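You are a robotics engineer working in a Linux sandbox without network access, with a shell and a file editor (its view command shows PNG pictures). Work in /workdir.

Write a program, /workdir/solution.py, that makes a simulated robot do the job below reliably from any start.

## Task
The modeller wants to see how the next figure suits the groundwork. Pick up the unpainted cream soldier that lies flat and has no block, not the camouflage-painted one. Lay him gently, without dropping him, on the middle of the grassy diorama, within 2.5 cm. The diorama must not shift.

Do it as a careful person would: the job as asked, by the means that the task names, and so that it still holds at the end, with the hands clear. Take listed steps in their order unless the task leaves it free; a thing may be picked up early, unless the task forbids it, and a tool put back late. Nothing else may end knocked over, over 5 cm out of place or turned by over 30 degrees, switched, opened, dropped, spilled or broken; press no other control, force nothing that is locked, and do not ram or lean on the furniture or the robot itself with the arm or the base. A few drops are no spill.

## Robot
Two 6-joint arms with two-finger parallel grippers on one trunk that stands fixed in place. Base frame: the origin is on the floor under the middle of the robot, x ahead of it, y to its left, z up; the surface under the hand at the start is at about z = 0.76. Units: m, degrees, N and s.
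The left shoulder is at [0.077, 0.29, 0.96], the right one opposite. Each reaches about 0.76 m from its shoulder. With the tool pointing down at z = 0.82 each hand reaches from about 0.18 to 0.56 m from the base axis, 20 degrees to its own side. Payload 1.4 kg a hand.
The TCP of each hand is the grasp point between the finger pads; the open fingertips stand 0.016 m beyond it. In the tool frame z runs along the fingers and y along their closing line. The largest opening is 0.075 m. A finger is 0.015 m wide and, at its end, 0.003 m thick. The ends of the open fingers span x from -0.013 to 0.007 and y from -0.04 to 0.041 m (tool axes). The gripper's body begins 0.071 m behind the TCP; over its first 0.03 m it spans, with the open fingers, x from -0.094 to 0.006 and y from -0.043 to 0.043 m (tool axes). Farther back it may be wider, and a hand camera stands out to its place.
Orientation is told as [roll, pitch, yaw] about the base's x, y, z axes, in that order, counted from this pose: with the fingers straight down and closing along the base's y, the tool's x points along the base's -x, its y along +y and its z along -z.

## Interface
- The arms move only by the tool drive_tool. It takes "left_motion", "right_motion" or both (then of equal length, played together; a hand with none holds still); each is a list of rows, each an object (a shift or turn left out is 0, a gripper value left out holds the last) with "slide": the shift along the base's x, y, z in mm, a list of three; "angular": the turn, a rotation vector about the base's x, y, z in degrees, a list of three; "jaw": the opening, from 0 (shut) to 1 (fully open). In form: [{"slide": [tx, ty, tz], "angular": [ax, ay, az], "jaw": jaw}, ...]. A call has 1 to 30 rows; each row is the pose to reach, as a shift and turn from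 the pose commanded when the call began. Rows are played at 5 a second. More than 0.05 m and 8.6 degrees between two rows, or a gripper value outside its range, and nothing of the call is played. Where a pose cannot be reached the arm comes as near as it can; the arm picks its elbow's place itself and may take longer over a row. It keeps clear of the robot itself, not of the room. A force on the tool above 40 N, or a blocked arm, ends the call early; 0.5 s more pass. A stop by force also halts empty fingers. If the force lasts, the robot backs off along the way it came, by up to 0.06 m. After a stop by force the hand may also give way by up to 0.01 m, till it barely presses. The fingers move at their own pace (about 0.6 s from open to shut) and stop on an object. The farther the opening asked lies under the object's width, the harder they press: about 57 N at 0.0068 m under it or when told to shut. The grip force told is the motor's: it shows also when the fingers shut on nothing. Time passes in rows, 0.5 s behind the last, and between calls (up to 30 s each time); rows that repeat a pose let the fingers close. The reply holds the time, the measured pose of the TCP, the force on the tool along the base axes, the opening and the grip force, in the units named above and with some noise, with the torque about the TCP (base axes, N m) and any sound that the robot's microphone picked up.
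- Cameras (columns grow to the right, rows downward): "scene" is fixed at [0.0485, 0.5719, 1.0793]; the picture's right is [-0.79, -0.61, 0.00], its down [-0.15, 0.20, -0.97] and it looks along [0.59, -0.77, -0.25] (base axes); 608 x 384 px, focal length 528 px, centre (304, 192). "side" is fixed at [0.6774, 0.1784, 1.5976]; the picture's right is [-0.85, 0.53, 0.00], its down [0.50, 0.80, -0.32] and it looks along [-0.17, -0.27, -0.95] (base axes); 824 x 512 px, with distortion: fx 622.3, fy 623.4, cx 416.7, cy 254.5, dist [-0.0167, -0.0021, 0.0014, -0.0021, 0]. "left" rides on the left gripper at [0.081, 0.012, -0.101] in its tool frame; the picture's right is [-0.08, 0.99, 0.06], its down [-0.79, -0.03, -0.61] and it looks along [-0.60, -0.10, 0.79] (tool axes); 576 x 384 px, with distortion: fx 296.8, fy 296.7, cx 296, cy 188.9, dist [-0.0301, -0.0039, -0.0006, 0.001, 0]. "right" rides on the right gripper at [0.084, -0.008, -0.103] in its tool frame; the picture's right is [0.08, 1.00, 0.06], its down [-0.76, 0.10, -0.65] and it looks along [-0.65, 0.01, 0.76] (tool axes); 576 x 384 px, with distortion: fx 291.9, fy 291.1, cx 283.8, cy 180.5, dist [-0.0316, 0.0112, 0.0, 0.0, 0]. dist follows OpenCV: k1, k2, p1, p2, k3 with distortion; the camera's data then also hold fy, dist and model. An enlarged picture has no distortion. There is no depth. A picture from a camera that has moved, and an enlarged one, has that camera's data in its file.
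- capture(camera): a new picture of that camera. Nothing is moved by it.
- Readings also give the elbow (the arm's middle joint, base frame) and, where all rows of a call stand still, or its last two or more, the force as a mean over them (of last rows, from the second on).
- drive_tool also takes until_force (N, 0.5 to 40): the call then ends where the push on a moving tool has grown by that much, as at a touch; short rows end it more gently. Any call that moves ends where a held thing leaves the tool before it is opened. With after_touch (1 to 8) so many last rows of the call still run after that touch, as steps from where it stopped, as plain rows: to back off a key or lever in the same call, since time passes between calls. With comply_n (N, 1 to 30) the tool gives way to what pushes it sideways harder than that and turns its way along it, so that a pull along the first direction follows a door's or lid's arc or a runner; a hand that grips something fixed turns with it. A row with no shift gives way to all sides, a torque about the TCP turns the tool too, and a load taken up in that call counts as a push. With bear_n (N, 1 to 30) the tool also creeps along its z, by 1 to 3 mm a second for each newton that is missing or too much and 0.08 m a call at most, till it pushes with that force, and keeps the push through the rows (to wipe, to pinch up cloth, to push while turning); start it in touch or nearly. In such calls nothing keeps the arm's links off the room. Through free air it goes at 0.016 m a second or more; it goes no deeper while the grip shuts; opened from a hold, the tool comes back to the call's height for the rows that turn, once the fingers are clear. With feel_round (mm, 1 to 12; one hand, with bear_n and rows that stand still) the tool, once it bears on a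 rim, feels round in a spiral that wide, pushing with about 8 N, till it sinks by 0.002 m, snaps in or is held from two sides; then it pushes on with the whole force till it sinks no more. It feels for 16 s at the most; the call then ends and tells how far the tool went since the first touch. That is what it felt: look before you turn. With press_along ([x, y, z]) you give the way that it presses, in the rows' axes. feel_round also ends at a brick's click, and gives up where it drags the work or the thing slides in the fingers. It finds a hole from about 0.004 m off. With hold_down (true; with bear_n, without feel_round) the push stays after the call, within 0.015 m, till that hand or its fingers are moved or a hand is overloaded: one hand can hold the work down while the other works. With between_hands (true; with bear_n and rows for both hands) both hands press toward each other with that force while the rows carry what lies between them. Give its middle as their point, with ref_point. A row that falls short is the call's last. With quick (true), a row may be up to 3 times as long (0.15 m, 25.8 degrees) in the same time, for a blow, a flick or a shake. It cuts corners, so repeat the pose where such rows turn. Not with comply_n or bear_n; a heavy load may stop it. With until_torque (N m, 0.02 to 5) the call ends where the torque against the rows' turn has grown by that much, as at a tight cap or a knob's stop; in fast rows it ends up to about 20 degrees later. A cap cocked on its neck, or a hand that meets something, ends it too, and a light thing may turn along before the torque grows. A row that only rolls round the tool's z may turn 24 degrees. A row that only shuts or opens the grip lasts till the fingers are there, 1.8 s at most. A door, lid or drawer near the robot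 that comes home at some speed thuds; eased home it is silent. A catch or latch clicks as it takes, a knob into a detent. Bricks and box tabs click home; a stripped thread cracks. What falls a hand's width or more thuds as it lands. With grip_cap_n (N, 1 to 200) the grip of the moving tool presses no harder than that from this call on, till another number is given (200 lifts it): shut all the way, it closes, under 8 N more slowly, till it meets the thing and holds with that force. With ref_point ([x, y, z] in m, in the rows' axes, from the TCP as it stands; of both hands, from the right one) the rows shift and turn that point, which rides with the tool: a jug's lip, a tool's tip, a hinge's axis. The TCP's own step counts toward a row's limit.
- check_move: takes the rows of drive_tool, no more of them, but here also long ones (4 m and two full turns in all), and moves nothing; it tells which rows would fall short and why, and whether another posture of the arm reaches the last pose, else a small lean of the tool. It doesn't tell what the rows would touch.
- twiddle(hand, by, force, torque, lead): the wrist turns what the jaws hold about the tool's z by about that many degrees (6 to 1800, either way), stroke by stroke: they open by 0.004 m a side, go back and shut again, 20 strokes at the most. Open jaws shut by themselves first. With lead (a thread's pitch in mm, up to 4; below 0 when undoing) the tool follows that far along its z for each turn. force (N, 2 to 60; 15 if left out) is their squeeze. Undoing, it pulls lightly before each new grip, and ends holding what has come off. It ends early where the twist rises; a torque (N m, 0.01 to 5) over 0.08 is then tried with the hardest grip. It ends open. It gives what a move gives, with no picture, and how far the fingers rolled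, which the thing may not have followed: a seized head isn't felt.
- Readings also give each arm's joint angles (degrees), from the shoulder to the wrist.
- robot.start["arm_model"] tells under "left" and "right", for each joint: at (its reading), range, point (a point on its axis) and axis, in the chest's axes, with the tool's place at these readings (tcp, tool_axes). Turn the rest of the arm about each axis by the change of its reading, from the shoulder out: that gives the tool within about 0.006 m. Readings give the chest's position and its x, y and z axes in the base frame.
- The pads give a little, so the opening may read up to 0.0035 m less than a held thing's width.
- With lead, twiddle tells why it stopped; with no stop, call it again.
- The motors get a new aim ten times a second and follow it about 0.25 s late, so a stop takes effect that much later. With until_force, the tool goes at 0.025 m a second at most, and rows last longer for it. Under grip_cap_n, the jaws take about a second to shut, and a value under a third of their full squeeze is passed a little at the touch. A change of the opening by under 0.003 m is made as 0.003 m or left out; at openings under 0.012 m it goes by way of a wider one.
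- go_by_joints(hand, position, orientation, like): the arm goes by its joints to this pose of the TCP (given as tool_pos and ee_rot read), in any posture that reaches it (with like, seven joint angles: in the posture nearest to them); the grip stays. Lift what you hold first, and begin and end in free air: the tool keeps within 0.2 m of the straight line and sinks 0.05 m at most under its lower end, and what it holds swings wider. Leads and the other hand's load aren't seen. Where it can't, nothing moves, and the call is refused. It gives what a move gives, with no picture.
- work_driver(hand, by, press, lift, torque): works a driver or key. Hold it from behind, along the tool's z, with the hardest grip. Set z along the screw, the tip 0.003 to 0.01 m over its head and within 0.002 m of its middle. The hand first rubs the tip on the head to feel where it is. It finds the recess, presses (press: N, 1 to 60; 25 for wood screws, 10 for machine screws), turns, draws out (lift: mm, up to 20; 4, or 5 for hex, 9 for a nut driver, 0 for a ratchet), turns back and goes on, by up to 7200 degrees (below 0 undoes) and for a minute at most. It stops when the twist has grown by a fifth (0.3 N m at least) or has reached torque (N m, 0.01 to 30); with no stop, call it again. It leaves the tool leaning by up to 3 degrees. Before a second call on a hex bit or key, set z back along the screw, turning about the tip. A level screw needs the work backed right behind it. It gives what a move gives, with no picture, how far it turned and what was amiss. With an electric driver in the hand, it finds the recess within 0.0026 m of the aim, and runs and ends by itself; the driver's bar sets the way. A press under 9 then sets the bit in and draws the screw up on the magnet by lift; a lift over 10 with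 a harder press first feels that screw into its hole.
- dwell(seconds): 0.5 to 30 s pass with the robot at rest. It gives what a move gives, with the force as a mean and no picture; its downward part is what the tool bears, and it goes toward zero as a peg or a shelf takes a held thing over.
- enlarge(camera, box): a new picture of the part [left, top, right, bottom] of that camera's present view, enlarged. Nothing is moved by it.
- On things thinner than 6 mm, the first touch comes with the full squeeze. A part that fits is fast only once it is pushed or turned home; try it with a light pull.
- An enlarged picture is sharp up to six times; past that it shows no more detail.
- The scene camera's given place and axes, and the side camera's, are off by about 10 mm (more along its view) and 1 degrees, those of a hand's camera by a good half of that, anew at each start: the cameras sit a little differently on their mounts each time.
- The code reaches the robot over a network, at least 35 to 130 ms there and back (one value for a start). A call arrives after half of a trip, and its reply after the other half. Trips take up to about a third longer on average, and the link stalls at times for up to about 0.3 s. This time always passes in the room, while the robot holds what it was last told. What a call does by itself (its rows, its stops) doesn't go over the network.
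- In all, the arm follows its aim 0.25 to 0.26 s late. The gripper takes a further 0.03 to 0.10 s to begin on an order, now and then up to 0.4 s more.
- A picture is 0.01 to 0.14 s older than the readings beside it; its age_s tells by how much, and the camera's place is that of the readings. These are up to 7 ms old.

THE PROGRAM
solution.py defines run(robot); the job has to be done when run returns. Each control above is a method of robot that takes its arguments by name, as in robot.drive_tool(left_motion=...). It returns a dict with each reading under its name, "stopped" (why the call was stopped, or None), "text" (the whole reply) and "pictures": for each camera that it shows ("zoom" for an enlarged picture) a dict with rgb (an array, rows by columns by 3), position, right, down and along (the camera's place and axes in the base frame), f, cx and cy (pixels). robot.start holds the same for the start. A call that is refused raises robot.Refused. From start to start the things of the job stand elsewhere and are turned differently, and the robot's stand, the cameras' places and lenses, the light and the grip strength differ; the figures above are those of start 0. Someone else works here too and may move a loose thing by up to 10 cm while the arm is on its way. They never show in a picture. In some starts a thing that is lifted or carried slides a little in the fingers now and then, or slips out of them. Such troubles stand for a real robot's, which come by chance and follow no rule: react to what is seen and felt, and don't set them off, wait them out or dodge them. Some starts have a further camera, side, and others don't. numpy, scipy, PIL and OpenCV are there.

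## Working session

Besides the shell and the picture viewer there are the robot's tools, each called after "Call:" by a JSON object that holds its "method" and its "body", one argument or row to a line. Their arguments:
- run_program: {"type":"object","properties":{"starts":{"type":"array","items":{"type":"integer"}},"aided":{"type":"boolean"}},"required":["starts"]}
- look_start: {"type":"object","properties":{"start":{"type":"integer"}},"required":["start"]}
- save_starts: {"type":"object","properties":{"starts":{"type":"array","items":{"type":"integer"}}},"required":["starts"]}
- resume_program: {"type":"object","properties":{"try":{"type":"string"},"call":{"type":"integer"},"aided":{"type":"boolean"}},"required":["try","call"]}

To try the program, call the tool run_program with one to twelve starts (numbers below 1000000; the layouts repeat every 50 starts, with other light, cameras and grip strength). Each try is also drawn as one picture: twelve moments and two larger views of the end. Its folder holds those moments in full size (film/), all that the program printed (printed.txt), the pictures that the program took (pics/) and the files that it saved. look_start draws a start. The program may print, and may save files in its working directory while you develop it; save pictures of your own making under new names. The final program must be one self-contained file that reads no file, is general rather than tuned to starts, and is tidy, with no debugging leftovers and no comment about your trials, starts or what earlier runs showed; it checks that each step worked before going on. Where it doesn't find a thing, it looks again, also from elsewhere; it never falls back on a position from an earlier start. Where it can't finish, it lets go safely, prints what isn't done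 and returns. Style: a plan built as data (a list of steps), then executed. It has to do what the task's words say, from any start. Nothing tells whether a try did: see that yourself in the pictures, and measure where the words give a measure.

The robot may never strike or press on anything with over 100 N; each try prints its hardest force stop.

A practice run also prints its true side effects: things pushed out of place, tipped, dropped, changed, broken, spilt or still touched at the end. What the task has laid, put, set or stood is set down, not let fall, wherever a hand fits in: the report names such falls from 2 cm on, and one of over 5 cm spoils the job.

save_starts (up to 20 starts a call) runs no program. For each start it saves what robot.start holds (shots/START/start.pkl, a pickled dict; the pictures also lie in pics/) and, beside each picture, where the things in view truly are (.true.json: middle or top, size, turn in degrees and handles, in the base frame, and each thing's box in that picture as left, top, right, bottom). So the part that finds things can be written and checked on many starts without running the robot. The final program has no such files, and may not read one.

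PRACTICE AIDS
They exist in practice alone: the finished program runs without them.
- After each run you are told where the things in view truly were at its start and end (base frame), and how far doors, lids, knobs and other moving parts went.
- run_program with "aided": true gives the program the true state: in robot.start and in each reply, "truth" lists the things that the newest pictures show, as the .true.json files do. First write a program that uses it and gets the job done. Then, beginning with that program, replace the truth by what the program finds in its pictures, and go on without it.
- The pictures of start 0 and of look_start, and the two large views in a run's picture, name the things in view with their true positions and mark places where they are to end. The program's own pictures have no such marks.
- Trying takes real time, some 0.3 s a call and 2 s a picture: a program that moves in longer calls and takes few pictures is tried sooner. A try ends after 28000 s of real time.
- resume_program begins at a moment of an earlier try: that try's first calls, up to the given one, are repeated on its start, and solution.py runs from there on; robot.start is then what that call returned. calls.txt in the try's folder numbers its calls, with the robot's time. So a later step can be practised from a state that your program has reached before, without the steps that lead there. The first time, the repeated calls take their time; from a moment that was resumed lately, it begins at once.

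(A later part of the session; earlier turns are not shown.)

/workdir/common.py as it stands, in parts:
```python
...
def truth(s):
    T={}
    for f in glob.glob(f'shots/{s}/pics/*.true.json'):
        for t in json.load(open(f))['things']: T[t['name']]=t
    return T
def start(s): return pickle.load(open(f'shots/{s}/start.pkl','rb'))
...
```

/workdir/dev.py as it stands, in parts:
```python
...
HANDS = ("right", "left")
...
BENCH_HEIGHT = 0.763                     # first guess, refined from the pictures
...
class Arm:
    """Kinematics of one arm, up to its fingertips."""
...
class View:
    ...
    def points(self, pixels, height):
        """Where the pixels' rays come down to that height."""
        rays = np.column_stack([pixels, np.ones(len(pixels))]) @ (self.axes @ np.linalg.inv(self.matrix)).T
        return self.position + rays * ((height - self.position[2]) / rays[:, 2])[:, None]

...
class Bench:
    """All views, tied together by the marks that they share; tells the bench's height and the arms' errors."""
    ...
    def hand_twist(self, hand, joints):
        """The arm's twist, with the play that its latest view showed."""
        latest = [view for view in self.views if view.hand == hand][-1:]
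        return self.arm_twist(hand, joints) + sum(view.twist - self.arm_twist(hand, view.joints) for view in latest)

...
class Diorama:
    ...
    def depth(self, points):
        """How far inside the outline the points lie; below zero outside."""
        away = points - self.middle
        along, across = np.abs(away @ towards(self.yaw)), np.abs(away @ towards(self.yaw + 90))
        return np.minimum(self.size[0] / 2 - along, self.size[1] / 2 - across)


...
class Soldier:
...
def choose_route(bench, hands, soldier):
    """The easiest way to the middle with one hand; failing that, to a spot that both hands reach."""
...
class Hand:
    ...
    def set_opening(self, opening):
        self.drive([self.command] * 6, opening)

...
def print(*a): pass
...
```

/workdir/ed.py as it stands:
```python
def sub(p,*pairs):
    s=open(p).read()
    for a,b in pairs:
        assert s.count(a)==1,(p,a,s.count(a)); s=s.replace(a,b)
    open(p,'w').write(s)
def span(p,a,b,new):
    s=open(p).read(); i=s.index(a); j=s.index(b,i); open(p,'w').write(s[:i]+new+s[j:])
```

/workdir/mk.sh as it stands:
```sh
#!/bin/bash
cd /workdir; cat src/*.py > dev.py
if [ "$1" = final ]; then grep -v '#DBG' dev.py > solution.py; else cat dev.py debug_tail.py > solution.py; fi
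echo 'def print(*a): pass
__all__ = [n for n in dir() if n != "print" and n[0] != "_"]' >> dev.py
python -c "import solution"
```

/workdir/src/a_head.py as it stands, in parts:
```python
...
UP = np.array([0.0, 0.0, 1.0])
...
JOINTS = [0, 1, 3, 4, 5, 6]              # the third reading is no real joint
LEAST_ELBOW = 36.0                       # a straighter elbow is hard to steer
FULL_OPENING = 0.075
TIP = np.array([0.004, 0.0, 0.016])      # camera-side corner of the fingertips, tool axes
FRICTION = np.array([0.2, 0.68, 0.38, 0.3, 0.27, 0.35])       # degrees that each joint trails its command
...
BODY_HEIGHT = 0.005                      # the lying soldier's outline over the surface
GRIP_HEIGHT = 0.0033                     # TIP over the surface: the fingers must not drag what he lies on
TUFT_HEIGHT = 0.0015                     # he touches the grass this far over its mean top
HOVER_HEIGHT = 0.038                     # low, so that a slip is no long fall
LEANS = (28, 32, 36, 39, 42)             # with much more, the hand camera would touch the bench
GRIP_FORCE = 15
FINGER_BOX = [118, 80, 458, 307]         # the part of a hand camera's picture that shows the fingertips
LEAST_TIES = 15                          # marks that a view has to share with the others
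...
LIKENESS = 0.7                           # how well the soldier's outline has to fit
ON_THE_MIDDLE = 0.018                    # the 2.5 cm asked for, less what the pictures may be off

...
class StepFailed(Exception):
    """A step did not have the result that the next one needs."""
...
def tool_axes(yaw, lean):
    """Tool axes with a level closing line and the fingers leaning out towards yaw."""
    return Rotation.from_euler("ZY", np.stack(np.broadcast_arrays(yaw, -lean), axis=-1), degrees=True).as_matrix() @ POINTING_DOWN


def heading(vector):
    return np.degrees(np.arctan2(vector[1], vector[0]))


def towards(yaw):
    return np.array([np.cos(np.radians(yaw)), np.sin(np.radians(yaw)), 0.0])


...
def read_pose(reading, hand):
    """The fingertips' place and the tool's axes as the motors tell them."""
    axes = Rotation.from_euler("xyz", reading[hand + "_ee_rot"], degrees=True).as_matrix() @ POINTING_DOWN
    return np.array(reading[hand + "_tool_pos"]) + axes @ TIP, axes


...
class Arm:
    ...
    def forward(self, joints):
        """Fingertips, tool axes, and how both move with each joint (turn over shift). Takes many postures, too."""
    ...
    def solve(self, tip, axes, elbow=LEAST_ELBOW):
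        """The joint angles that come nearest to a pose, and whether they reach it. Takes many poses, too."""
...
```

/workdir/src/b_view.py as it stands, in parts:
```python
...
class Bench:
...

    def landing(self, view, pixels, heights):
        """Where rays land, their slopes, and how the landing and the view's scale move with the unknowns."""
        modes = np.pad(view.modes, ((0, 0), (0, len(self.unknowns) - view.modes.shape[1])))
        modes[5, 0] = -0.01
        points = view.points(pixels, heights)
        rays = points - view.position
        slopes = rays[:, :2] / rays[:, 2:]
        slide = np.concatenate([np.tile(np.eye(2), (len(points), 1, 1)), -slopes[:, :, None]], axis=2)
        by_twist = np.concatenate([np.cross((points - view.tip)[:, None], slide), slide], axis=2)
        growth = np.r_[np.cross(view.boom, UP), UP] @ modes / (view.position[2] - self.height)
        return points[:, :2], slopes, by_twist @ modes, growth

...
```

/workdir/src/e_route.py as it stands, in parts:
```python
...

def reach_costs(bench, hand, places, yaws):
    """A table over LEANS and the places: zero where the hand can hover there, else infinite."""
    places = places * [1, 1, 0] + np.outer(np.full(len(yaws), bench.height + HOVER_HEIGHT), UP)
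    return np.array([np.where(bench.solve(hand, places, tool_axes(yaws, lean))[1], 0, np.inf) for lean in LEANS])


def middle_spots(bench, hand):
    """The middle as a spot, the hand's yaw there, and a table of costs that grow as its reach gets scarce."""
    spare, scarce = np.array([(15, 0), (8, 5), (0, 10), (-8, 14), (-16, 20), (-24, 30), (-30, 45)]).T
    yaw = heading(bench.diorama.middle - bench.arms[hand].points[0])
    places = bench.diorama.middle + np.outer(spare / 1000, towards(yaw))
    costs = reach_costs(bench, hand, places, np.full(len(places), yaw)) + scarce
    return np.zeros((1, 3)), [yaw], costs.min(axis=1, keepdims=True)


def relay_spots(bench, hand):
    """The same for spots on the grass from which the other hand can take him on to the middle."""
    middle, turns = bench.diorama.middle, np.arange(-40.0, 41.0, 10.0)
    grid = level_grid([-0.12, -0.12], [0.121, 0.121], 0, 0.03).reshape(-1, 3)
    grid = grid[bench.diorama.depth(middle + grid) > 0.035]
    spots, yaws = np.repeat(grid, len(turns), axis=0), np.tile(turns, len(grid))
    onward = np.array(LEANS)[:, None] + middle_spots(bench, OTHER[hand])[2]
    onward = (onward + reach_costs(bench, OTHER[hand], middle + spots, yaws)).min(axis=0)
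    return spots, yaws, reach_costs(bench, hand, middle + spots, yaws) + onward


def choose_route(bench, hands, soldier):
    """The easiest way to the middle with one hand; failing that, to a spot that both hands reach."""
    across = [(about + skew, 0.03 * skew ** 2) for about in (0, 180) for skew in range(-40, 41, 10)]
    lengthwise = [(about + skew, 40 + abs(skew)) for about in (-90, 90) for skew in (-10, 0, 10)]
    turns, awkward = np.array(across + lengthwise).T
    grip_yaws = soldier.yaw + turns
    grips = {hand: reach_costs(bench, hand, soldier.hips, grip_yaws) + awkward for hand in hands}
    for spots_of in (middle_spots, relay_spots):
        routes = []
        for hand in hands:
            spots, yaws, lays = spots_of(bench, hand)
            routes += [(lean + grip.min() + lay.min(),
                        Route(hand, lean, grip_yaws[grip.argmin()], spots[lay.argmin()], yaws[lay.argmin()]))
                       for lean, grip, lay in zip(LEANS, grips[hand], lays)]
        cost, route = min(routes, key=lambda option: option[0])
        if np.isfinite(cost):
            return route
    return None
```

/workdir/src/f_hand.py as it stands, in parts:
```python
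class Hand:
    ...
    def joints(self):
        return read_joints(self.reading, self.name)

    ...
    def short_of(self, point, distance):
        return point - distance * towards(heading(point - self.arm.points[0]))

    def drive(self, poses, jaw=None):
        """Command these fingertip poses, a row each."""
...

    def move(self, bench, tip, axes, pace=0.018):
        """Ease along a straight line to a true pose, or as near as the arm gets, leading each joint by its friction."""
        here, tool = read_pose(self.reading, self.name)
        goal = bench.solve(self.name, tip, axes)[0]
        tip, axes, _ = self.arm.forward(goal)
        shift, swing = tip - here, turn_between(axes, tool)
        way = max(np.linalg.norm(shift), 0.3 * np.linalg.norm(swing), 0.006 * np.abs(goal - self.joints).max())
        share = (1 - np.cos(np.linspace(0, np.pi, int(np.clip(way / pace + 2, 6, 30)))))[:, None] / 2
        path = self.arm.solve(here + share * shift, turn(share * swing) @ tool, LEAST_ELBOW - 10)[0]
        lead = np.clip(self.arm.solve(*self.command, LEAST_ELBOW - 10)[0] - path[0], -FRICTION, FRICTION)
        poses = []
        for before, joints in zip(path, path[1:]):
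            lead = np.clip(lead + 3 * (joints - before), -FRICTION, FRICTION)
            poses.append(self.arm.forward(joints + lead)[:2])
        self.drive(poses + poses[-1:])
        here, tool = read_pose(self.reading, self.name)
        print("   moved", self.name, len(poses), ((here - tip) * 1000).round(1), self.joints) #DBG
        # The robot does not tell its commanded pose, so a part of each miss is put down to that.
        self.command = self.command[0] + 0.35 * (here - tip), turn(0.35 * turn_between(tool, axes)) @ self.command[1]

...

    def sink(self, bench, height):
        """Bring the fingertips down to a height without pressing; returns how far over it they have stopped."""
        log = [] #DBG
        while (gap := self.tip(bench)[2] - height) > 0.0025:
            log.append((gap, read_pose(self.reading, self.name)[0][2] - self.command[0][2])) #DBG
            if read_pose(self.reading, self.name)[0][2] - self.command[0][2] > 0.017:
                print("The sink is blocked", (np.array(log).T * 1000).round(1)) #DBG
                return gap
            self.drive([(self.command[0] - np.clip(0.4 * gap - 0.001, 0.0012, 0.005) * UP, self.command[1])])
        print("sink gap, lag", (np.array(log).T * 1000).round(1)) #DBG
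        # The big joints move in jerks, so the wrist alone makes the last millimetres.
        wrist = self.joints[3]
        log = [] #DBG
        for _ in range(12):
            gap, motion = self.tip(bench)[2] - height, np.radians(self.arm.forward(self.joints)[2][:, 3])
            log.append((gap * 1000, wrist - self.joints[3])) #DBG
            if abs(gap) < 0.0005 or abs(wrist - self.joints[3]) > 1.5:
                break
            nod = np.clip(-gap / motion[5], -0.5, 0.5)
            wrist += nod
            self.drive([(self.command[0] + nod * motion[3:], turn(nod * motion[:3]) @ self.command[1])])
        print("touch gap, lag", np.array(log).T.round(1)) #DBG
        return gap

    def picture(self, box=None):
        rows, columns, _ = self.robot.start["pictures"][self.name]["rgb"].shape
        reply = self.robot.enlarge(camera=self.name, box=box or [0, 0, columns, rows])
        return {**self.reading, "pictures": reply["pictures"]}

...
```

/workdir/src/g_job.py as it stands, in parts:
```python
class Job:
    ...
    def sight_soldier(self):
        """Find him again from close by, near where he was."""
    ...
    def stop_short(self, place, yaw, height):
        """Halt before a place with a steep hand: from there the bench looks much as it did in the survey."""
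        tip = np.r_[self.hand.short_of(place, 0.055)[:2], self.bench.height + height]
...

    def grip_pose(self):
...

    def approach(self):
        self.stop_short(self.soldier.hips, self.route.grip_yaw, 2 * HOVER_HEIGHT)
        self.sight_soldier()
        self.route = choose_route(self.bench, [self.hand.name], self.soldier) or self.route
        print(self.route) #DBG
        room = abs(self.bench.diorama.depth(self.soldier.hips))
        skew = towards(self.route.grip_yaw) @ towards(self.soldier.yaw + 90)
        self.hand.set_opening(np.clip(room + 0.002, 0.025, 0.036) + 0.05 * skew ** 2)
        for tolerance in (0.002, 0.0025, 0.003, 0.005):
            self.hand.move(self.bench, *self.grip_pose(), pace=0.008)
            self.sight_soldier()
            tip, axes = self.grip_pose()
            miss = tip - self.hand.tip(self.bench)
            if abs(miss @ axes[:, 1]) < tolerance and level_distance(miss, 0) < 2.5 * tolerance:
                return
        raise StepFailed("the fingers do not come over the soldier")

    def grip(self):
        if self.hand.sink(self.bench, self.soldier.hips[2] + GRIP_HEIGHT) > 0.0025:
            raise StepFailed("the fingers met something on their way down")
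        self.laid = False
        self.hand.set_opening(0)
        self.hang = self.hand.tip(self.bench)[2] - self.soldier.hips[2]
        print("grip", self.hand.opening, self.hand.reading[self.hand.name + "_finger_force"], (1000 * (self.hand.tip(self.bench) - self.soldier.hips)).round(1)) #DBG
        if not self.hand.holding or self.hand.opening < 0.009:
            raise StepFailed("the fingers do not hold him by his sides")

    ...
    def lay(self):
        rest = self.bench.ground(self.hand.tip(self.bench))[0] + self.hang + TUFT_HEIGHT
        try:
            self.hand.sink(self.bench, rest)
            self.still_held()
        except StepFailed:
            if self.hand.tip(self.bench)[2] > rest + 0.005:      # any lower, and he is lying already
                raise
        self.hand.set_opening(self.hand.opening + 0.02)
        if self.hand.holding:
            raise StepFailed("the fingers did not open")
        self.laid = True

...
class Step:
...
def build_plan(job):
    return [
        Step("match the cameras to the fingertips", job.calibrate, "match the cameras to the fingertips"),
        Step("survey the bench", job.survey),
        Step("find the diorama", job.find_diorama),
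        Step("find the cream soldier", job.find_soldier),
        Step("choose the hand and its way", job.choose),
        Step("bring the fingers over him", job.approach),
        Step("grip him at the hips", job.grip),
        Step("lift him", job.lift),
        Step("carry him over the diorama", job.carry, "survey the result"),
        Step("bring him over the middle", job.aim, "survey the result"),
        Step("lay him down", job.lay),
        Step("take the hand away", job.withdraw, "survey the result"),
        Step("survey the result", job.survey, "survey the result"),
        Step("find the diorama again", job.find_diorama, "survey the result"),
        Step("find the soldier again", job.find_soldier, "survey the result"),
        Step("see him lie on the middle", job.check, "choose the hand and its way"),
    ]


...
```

```bash
cd /workdir && cat > /tmp/p.py <<'E'
import sys; sys.path.insert(0,'/workdir')
from ed import *
sub('src/a_head.py',
("LEAST_ELBOW = 36.0                       # a straighter elbow is hard to steer\n",
 "LEAST_ELBOW = 36.0                       # a straighter elbow is hard to steer\nEASY_ELBOW = 62.0                        # from this bend on the arm moves without jerks\n"),
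("GRIP_HEIGHT = 0.0033                     # TIP over the surface: the fingers must not drag what he lies on\n",
 "GRIP_HEIGHTS = np.array([0.0035, 0.005])  # TIP over the surface: any lower, the fingers drag what he lies on\n"),
("TUFT_HEIGHT = 0.0015                     # he touches the grass this far over its mean top\n",
 "TUFT_HEIGHT = 0.0025                     # he touches the grass this far over its mean top\n"),
("LEANS = (28, 32, 36, 39, 42)             # with much more, the hand camera would touch the bench\n",
 "LEANS = (28, 32, 36, 39, 42)             # with much more, the hand camera would touch the bench\nLEAN_COSTS = np.array([0, 2, 6, 11, 18])\n"))
span('src/e_route.py','def reach_costs','def relay_spots','''def reach_costs(bench, hand, places, yaws):
    """A table over LEANS and the places: how stretched the arm is when it hovers there; infinite if it cannot."""
    places = places * [1, 1, 0] + np.outer(np.full(len(yaws), bench.height + HOVER_HEIGHT), UP)
    postures = [bench.solve(hand, places, tool_axes(yaws, lean)) for lean in LEANS]
    return np.array([np.where(reached, 0.03 * np.maximum(EASY_ELBOW - joints[:, 2], 0) ** 2
                              + 0.3 * np.maximum(EASY_ELBOW - joints[:, 2], 0), np.inf) for joints, reached in postures])


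def middle_spots(bench, hand):
    """The middle as a spot, the hand's yaw there, and a table of costs that grow as its reach falls short."""
    short = np.array([0, 8, 16, 24, 30])
    yaw = heading(bench.diorama.middle - bench.arms[hand].points[0])
    places = bench.diorama.middle - np.outer(short / 1000, towards(yaw))
    costs = reach_costs(bench, hand, places, np.full(len(places), yaw))
    costs = np.where((short > 0) & np.isfinite(costs), 28 + short, costs)
    return np.zeros((1, 3)), [yaw], costs.min(axis=1, keepdims=True)


''')
sub('src/e_route.py',
("np.array(LEANS)[:, None] + middle_spots","LEAN_COSTS[:, None] + middle_spots"),
("[(lean + grip.min() + lay.min(),","[(cost + grip.min() + lay.min(),"),
("for lean, grip, lay in zip(LEANS, grips[hand], lays)]","for lean, cost, grip, lay in zip(LEANS, LEAN_COSTS, grips[hand], lays)]"))
span('src/f_hand.py','    def move(self','        shift, swing','''    def move(self, bench, tip, axes, pace=0.018):
        """Ease along a straight line to a true pose, or as far out as the arm gets, leading each joint by its friction."""
        for short in np.arange(0, 0.08, 0.002):
            goal = bench.solve(self.name, self.short_of(tip, short), axes)[0]
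            if goal[2] > LEAST_ELBOW:
                break
        lowest = min(tip[2] - 0.004, bench.height + 0.1)
        tip, axes, _ = self.arm.forward(goal)
        if tip[2] + bench.hand_twist(self.name, goal)[5] < lowest:
            raise StepFailed("the arm cannot take that pose")
        here, tool = read_pose(self.reading, self.name)
''')
sub('src/f_hand.py',
('''        # The robot does not tell''','''        if np.linalg.norm(here - tip) > 0.025:
            self.drive(poses[::-1])
            raise StepFailed("the hand was held up on its way")
        # The robot does not tell'''))
span('src/f_hand.py','    def sink(self','    def picture','''    def sink(self, bench, low, high):
        """Creep down till the fingertips stand between two heights, and up again if a jerk took them past."""
        log = [] #DBG
        for _ in range(120):
            height = self.tip(bench)[2]
            log.append(round(1000 * (height - high), 1)) #DBG
            if low < height < high:
                print("sink", log, "elbow", self.joints[2]) #DBG
                return
            if height > high and read_pose(self.reading, self.name)[0][2] - self.command[0][2] > 0.017:
                print("sink", log, "elbow", self.joints[2]) #DBG
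                raise StepFailed("the fingers met something on their way down")
            step = np.clip(0.4 * (height - high) - 0.001, 0.0006, 0.005) if height > low else -0.0015
            self.drive([(self.command[0] - step * UP, self.command[1])])
        print("sink", log, "elbow", self.joints[2]) #DBG
        raise StepFailed("the fingers do not come to rest at the right height")

''')
sub('src/g_job.py',
('''        if self.hand.sink(self.bench, self.soldier.hips[2] + GRIP_HEIGHT) > 0.0025:
            raise StepFailed("the fingers met something on their way down")
''','''        self.hand.sink(self.bench, *(self.soldier.hips[2] + GRIP_HEIGHTS))
'''),
("self.hand.sink(self.bench, rest)","self.hand.sink(self.bench, -np.inf, rest)"))
E
python /tmp/p.py; ./mk.sh; cat t_surv.py
```

```text
import sys,glob,os
from common import *; from dev import *
np.set_printoptions(suppress=True,linewidth=220,precision=1)
def views(d):
    st,C=pickle.load(open(d+'/calls.pkl','rb')); last={}; T={t['name']:t for t in st.get('truth',[])}; P=[]
    for i,(n,kw,r) in enumerate(C,1):
        T={**T,**{t['name']:t for t in r.get('truth',[])}}
        if n=='drive_tool': last['left' if 'left_motion' in kw else 'right']=r
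        elif n=='enlarge': P.append((i,kw['camera'],kw['box'],{**last[kw['camera']],'pictures':r['pictures']},T))
    off={h:camera_offset(h,*[p[3] for p in P if p[1]==h and p[2]==FINGER_BOX][-2:]) for h in HANDS}; V=[]
    for i,h,box,r,T in P:
        if box!=FINGER_BOX: v=View(r,h,off[h]); v.i,v.full,v.truth=i,box==[0,0,576,384],T; V.append(v)
    return st,V
def surveys(d):
    st,V=views(d); k=[n for n in range(len(V)-1) if V[n].full and V[n+1].full and V[n].hand=='left' and V[n+1].hand=='right' and V[n+1].i==V[n].i+1]
    return [(st,V[a:b]) for a,b in zip(k,k[1:]+[len(V)])]
if __name__=='__main__':
  ims=[]
  for d in sorted(glob.glob(f'runs/{sys.argv[1]}_*')):
    S=surveys(d)
    for st,V in (S[0],S[-1] if '216' not in d else S[1]):
        B=Bench({h:Arm(st,h) for h in HANDS}); B.add(V[0]); B.add(V[1]); D=find_diorama(V[0],B.height); B.pin_diorama(D,V[0]); B.add(V[2]); B.add(V[3])
        T=V[3].truth; f=np.array(T['unpainted figurine']['centre']); tr=np.array(T['grassy diorama']['centre'])-f
        so=most_alike(fit_soldier(V[3],g) for g in soldier_guesses(V[3],B,f-.08,f+.08,2))
        print(d[-3:],'dz %.1f'%((B.height-T['blue paper towel']['centre'][2])*1000),'sol',(so.middle-f)[:2]*1000,end=' ')
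        for v in V[:3]:
            D=find_diorama(v,B.height)
            print('|',None if D is None else ((D.middle-so.middle-tr)[:2]*1000,round(float(D.stats[0]),2),round(float(getattr(D,'scale',1)),3)),end=' ')
            if D and v is V[2]:
                im,e,dep=D.dbg; im=im.copy(); im[abs(dep)<.001]=255,0,0; y,x=np.unravel_index(dep.argmax(),dep.shape); y,x=map(int,ndimage.center_of_mass(dep>0))
                c=lambda a: np.pad(a,((90,90),(90,90),(0,0)))[y:y+180,x:x+180]
                ims.append(np.hstack([c(im),c(np.dstack([np.uint8(127+127*e)]*3))]))
        print()
  montage(ims,'v/a.png',4,(400,200))
```

```bash
cd /workdir && cat > t_route.py <<'E'
from common import *; from dev import *; import time
for s in range(50):
    T=truth(s); st=start(s); A={h:Arm(st,h) for h in HANDS}; B=Bench(A)
    f,d=T['unpainted figurine'],T['grassy diorama']; z=T['blue paper towel']['centre'][2]; B.unknowns[0]=(z-BENCH_HEIGHT)/.01
    so=Soldier(np.r_[f['centre'][:2],z]+[0.008,.004,0],f['yaw']+90,1); B.diorama=D=Diorama(np.r_[d['centre'][:2],z+.013]+[.008,0,0],d['yaw'])
    r=choose_route(B,HANDS,so)
    e=[B.solve(r.hand,np.r_[p[:2],z+HOVER_HEIGHT],tool_axes(y,r.lean))[0][2] for p,y in ((so.hips,r.grip_yaw),(D.middle+r.spot,r.lay_yaw))]
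    print('%2d %s %d skew %3d spot %d elbows %3d %3d cam %4d side %4d'%(s,r.hand[0],r.lean,r.grip_yaw-so.yaw,np.linalg.norm(r.spot)*1000,*e,1000*D.depth(so.hips-.135*towards(r.grip_yaw)),1000*D.depth(so.hips)),end=' | ' if s%2==0 else '\n')
E
python t_route.py
```

```text
 0 r 42 skew  10 spot 84 elbows  45  64 cam  -81 side  -56 |  1 l 42 skew -20 spot 0 elbows  47 106 cam  -88 side -109
 2 l 36 skew -10 spot 0 elbows  58 115 cam -117 side  -62 |  3 l 36 skew -10 spot 0 elbows  51 105 cam -138 side -164
 4 r 39 skew   0 spot 0 elbows  81  59 cam  -92 side  -75 |  5 r 42 skew   0 spot 0 elbows  74  46 cam  -37 side  -41
 6 r 28 skew   0 spot 0 elbows  93  63 cam  -93 side  -91 |  7 r 39 skew   0 spot 0 elbows  94  49 cam -120 side -136
 8 r 28 skew   0 spot 0 elbows  91  66 cam -122 side -112 |  9 r 42 skew   0 spot 0 elbows  88  52 cam  -58 side  -60
10 r 36 skew   0 spot 0 elbows  98  64 cam  -56 side  -53 | 11 r 39 skew   0 spot 0 elbows  88  56 cam  -80 side -117
12 r 42 skew   0 spot 0 elbows  99  55 cam -159 side -126 | 13 r 42 skew   0 spot 94 elbows  76  49 cam  -87 side  -87
14 r 39 skew   0 spot 0 elbows  77  58 cam  -38 side  -31 | 15 r 42 skew   0 spot 0 elbows  78  42 cam  -93 side  -40
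16 r 42 skew   0 spot 0 elbows  83  36 cam -100 side  -88 | 17 r 42 skew   0 spot 0 elbows  87  45 cam -100 side  -55
18 r 36 skew   0 spot 0 elbows  89  61 cam  -67 side  -49 | 19 r 42 skew   0 spot 0 elbows  79  42 cam  -90 side  -43
20 r 28 skew   0 spot 0 elbows  95  74 cam  -78 side  -23 | 21 r 39 skew   0 spot 0 elbows  89  60 cam -100 side  -76
22 r 28 skew   0 spot 0 elbows  90  58 cam -103 side  -44 | 23 r 42 skew   0 spot 0 elbows  86  55 cam -110 side  -47
24 r 36 skew   0 spot 0 elbows  79  53 cam  -54 side  -32 | 25 l 42 skew -10 spot 0 elbows  52 110 cam -101 side -120
26 l 39 skew -10 spot 0 elbows  49 110 cam  -97 side  -55 | 27 r 28 skew   0 spot 0 elbows  91  57 cam -107 side  -46
28 r 32 skew   0 spot 0 elbows  85  64 cam -124 side  -44 | 29 r 39 skew   0 spot 0 elbows  99  59 cam -153 side -143
30 l 36 skew -10 spot 0 elbows  53 104 cam  -69 side  -67 | 31 r 36 skew   0 spot 0 elbows  82  61 cam  -88 side  -76
32 l 42 skew -10 spot 0 elbows  45 110 cam  -96 side  -59 | 33 r 42 skew   0 spot 0 elbows  78  36 cam -128 side -118
34 l 42 skew -20 spot 0 elbows  47 100 cam  -49 side  -42 | 35 r 36 skew   0 spot 0 elbows  88  58 cam -105 side  -54
36 r 36 skew   0 spot 0 elbows  78  62 cam  -88 side  -64 | Traceback (most recent call last):
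  File "/workdir/t_route.py", line 4, in <module>
    f,d=T['unpainted figurine'],T['grassy diorama']; z=T['blue paper towel']['centre'][2]; B.unknowns[0]=(z-BENCH_HEIGHT)/.01
                                                       ~^^^^^^^^^^^^^^^^^^^^
KeyError: 'blue paper towel'
```

```bash
cd /workdir && cat > /tmp/p.py <<'E'
import sys; sys.path.insert(0,'/workdir')
from ed import *
sub('src/a_head.py',
("TUFT_HEIGHT = 0.0025                     # he touches the grass this far over its mean top\n",
 "TUFT_HEIGHT = 0.0015                     # he rests on the grass this far over its mean top\n"),
("ON_THE_MIDDLE = 0.018","ON_THE_MIDDLE = 0.021"))
sub('src/b_view.py',('''    def landing(self''','''    def resting_height(self, point):
        ground = self.ground(point)[0]
        return ground + TUFT_HEIGHT * (ground > self.height)

    def landing(self'''))
span('src/e_route.py','def reach_costs','def relay_spots','''def strain(elbow):
    lack = np.maximum(EASY_ELBOW - elbow, 0)
    return 0.03 * lack * (lack + 10)


def reach_costs(bench, hand, places, yaws):
    """A table over LEANS and the places: the arm's strain when it hovers there, infinite if it cannot."""
    places = places * [1, 1, 0] + np.outer(np.full(len(yaws), bench.height + HOVER_HEIGHT), UP)
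    postures = [bench.solve(hand, places, tool_axes(yaws, lean)) for lean in LEANS]
    return np.array([np.where(reached, strain(joints[:, 2]), np.inf) for joints, reached in postures])


def middle_spots(bench, hand):
    """The middle as a spot, the hand's yaw there, and a table of costs that grow as its reach falls short."""
    short = np.array([0, 8, 16, 24, 32])
    yaw = heading(bench.diorama.middle - bench.arms[hand].points[0])
    places = bench.diorama.middle - np.outer(short / 1000, towards(yaw))
    costs = reach_costs(bench, hand, places, np.full(len(places), yaw))
    costs[:, 1:] = np.maximum(costs[:, 1:], strain(LEAST_ELBOW) + short[1:])
    return np.zeros((1, 3)), [yaw], costs.min(axis=1, keepdims=True)


''')
span('src/g_job.py','    def approach(self','            tip, axes = self.grip_pose()','''    def settle_grip(self):
        """Choose the way anew from the close views, and open the fingers as far as there is room beside him."""
        self.route = choose_route(self.bench, [self.hand.name], self.soldier) or self.route
        print(self.route) #DBG
        room = abs(self.bench.diorama.depth(self.soldier.hips))
        skew = towards(self.route.grip_yaw) @ towards(self.soldier.yaw + 90)
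        self.hand.set_opening(np.clip(room + 0.002, 0.025, 0.036) + 0.05 * skew ** 2)

    def look_closely(self):
        self.stop_short(self.soldier.hips, self.route.grip_yaw, 2 * HOVER_HEIGHT)
        self.sight_soldier()
        self.settle_grip()

    def approach(self):
        for tolerance in (0.002, 0.0025, 0.003, 0.005):
            if not self.bench.solve(self.hand.name, *self.grip_pose())[1]:
                self.settle_grip()
            self.hand.move(self.bench, *self.grip_pose(), pace=0.008)
            self.sight_soldier()
''')
sub('src/g_job.py',
('''        self.hand.sink(self.bench, *(self.soldier.hips[2] + GRIP_HEIGHTS))
''','''        surface = self.bench.resting_height(self.soldier.hips)
        self.hand.sink(self.bench, *(surface + GRIP_HEIGHTS))
'''),
("self.hand.tip(self.bench)[2] - self.soldier.hips[2]\n","self.hand.tip(self.bench)[2] - surface\n"),
("self.bench.ground(self.hand.tip(self.bench))[0] + self.hang + TUFT_HEIGHT","self.bench.resting_height(self.hand.tip(self.bench)) + self.hang"),
("-np.inf, rest)","-np.inf, rest + 0.001)"),
('''        Step("bring the fingers over him"''','''        Step("look at him from close by", job.look_closely),
        Step("bring the fingers over him"'''))
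sub('rep.py',('''    for g,l in re.findall(r'touch gap, lag \\[\\[(.*)\\]\\n \\[(.*)\\]\\]',L): print('t(%s,%s)'%(g.split()[-1],l.split()[-1]),end=' ')''',
'''    for g,l in re.findall(r'\\nsink (\\[.*\\]) elbow (\\d+)',L): g=eval(g); print('s(n%d min%s end%s e%s)'%(len(g),min(g),g[-1],l),end=' ')'''))
E
python /tmp/p.py; ./mk.sh
```

```text
(no output)
```

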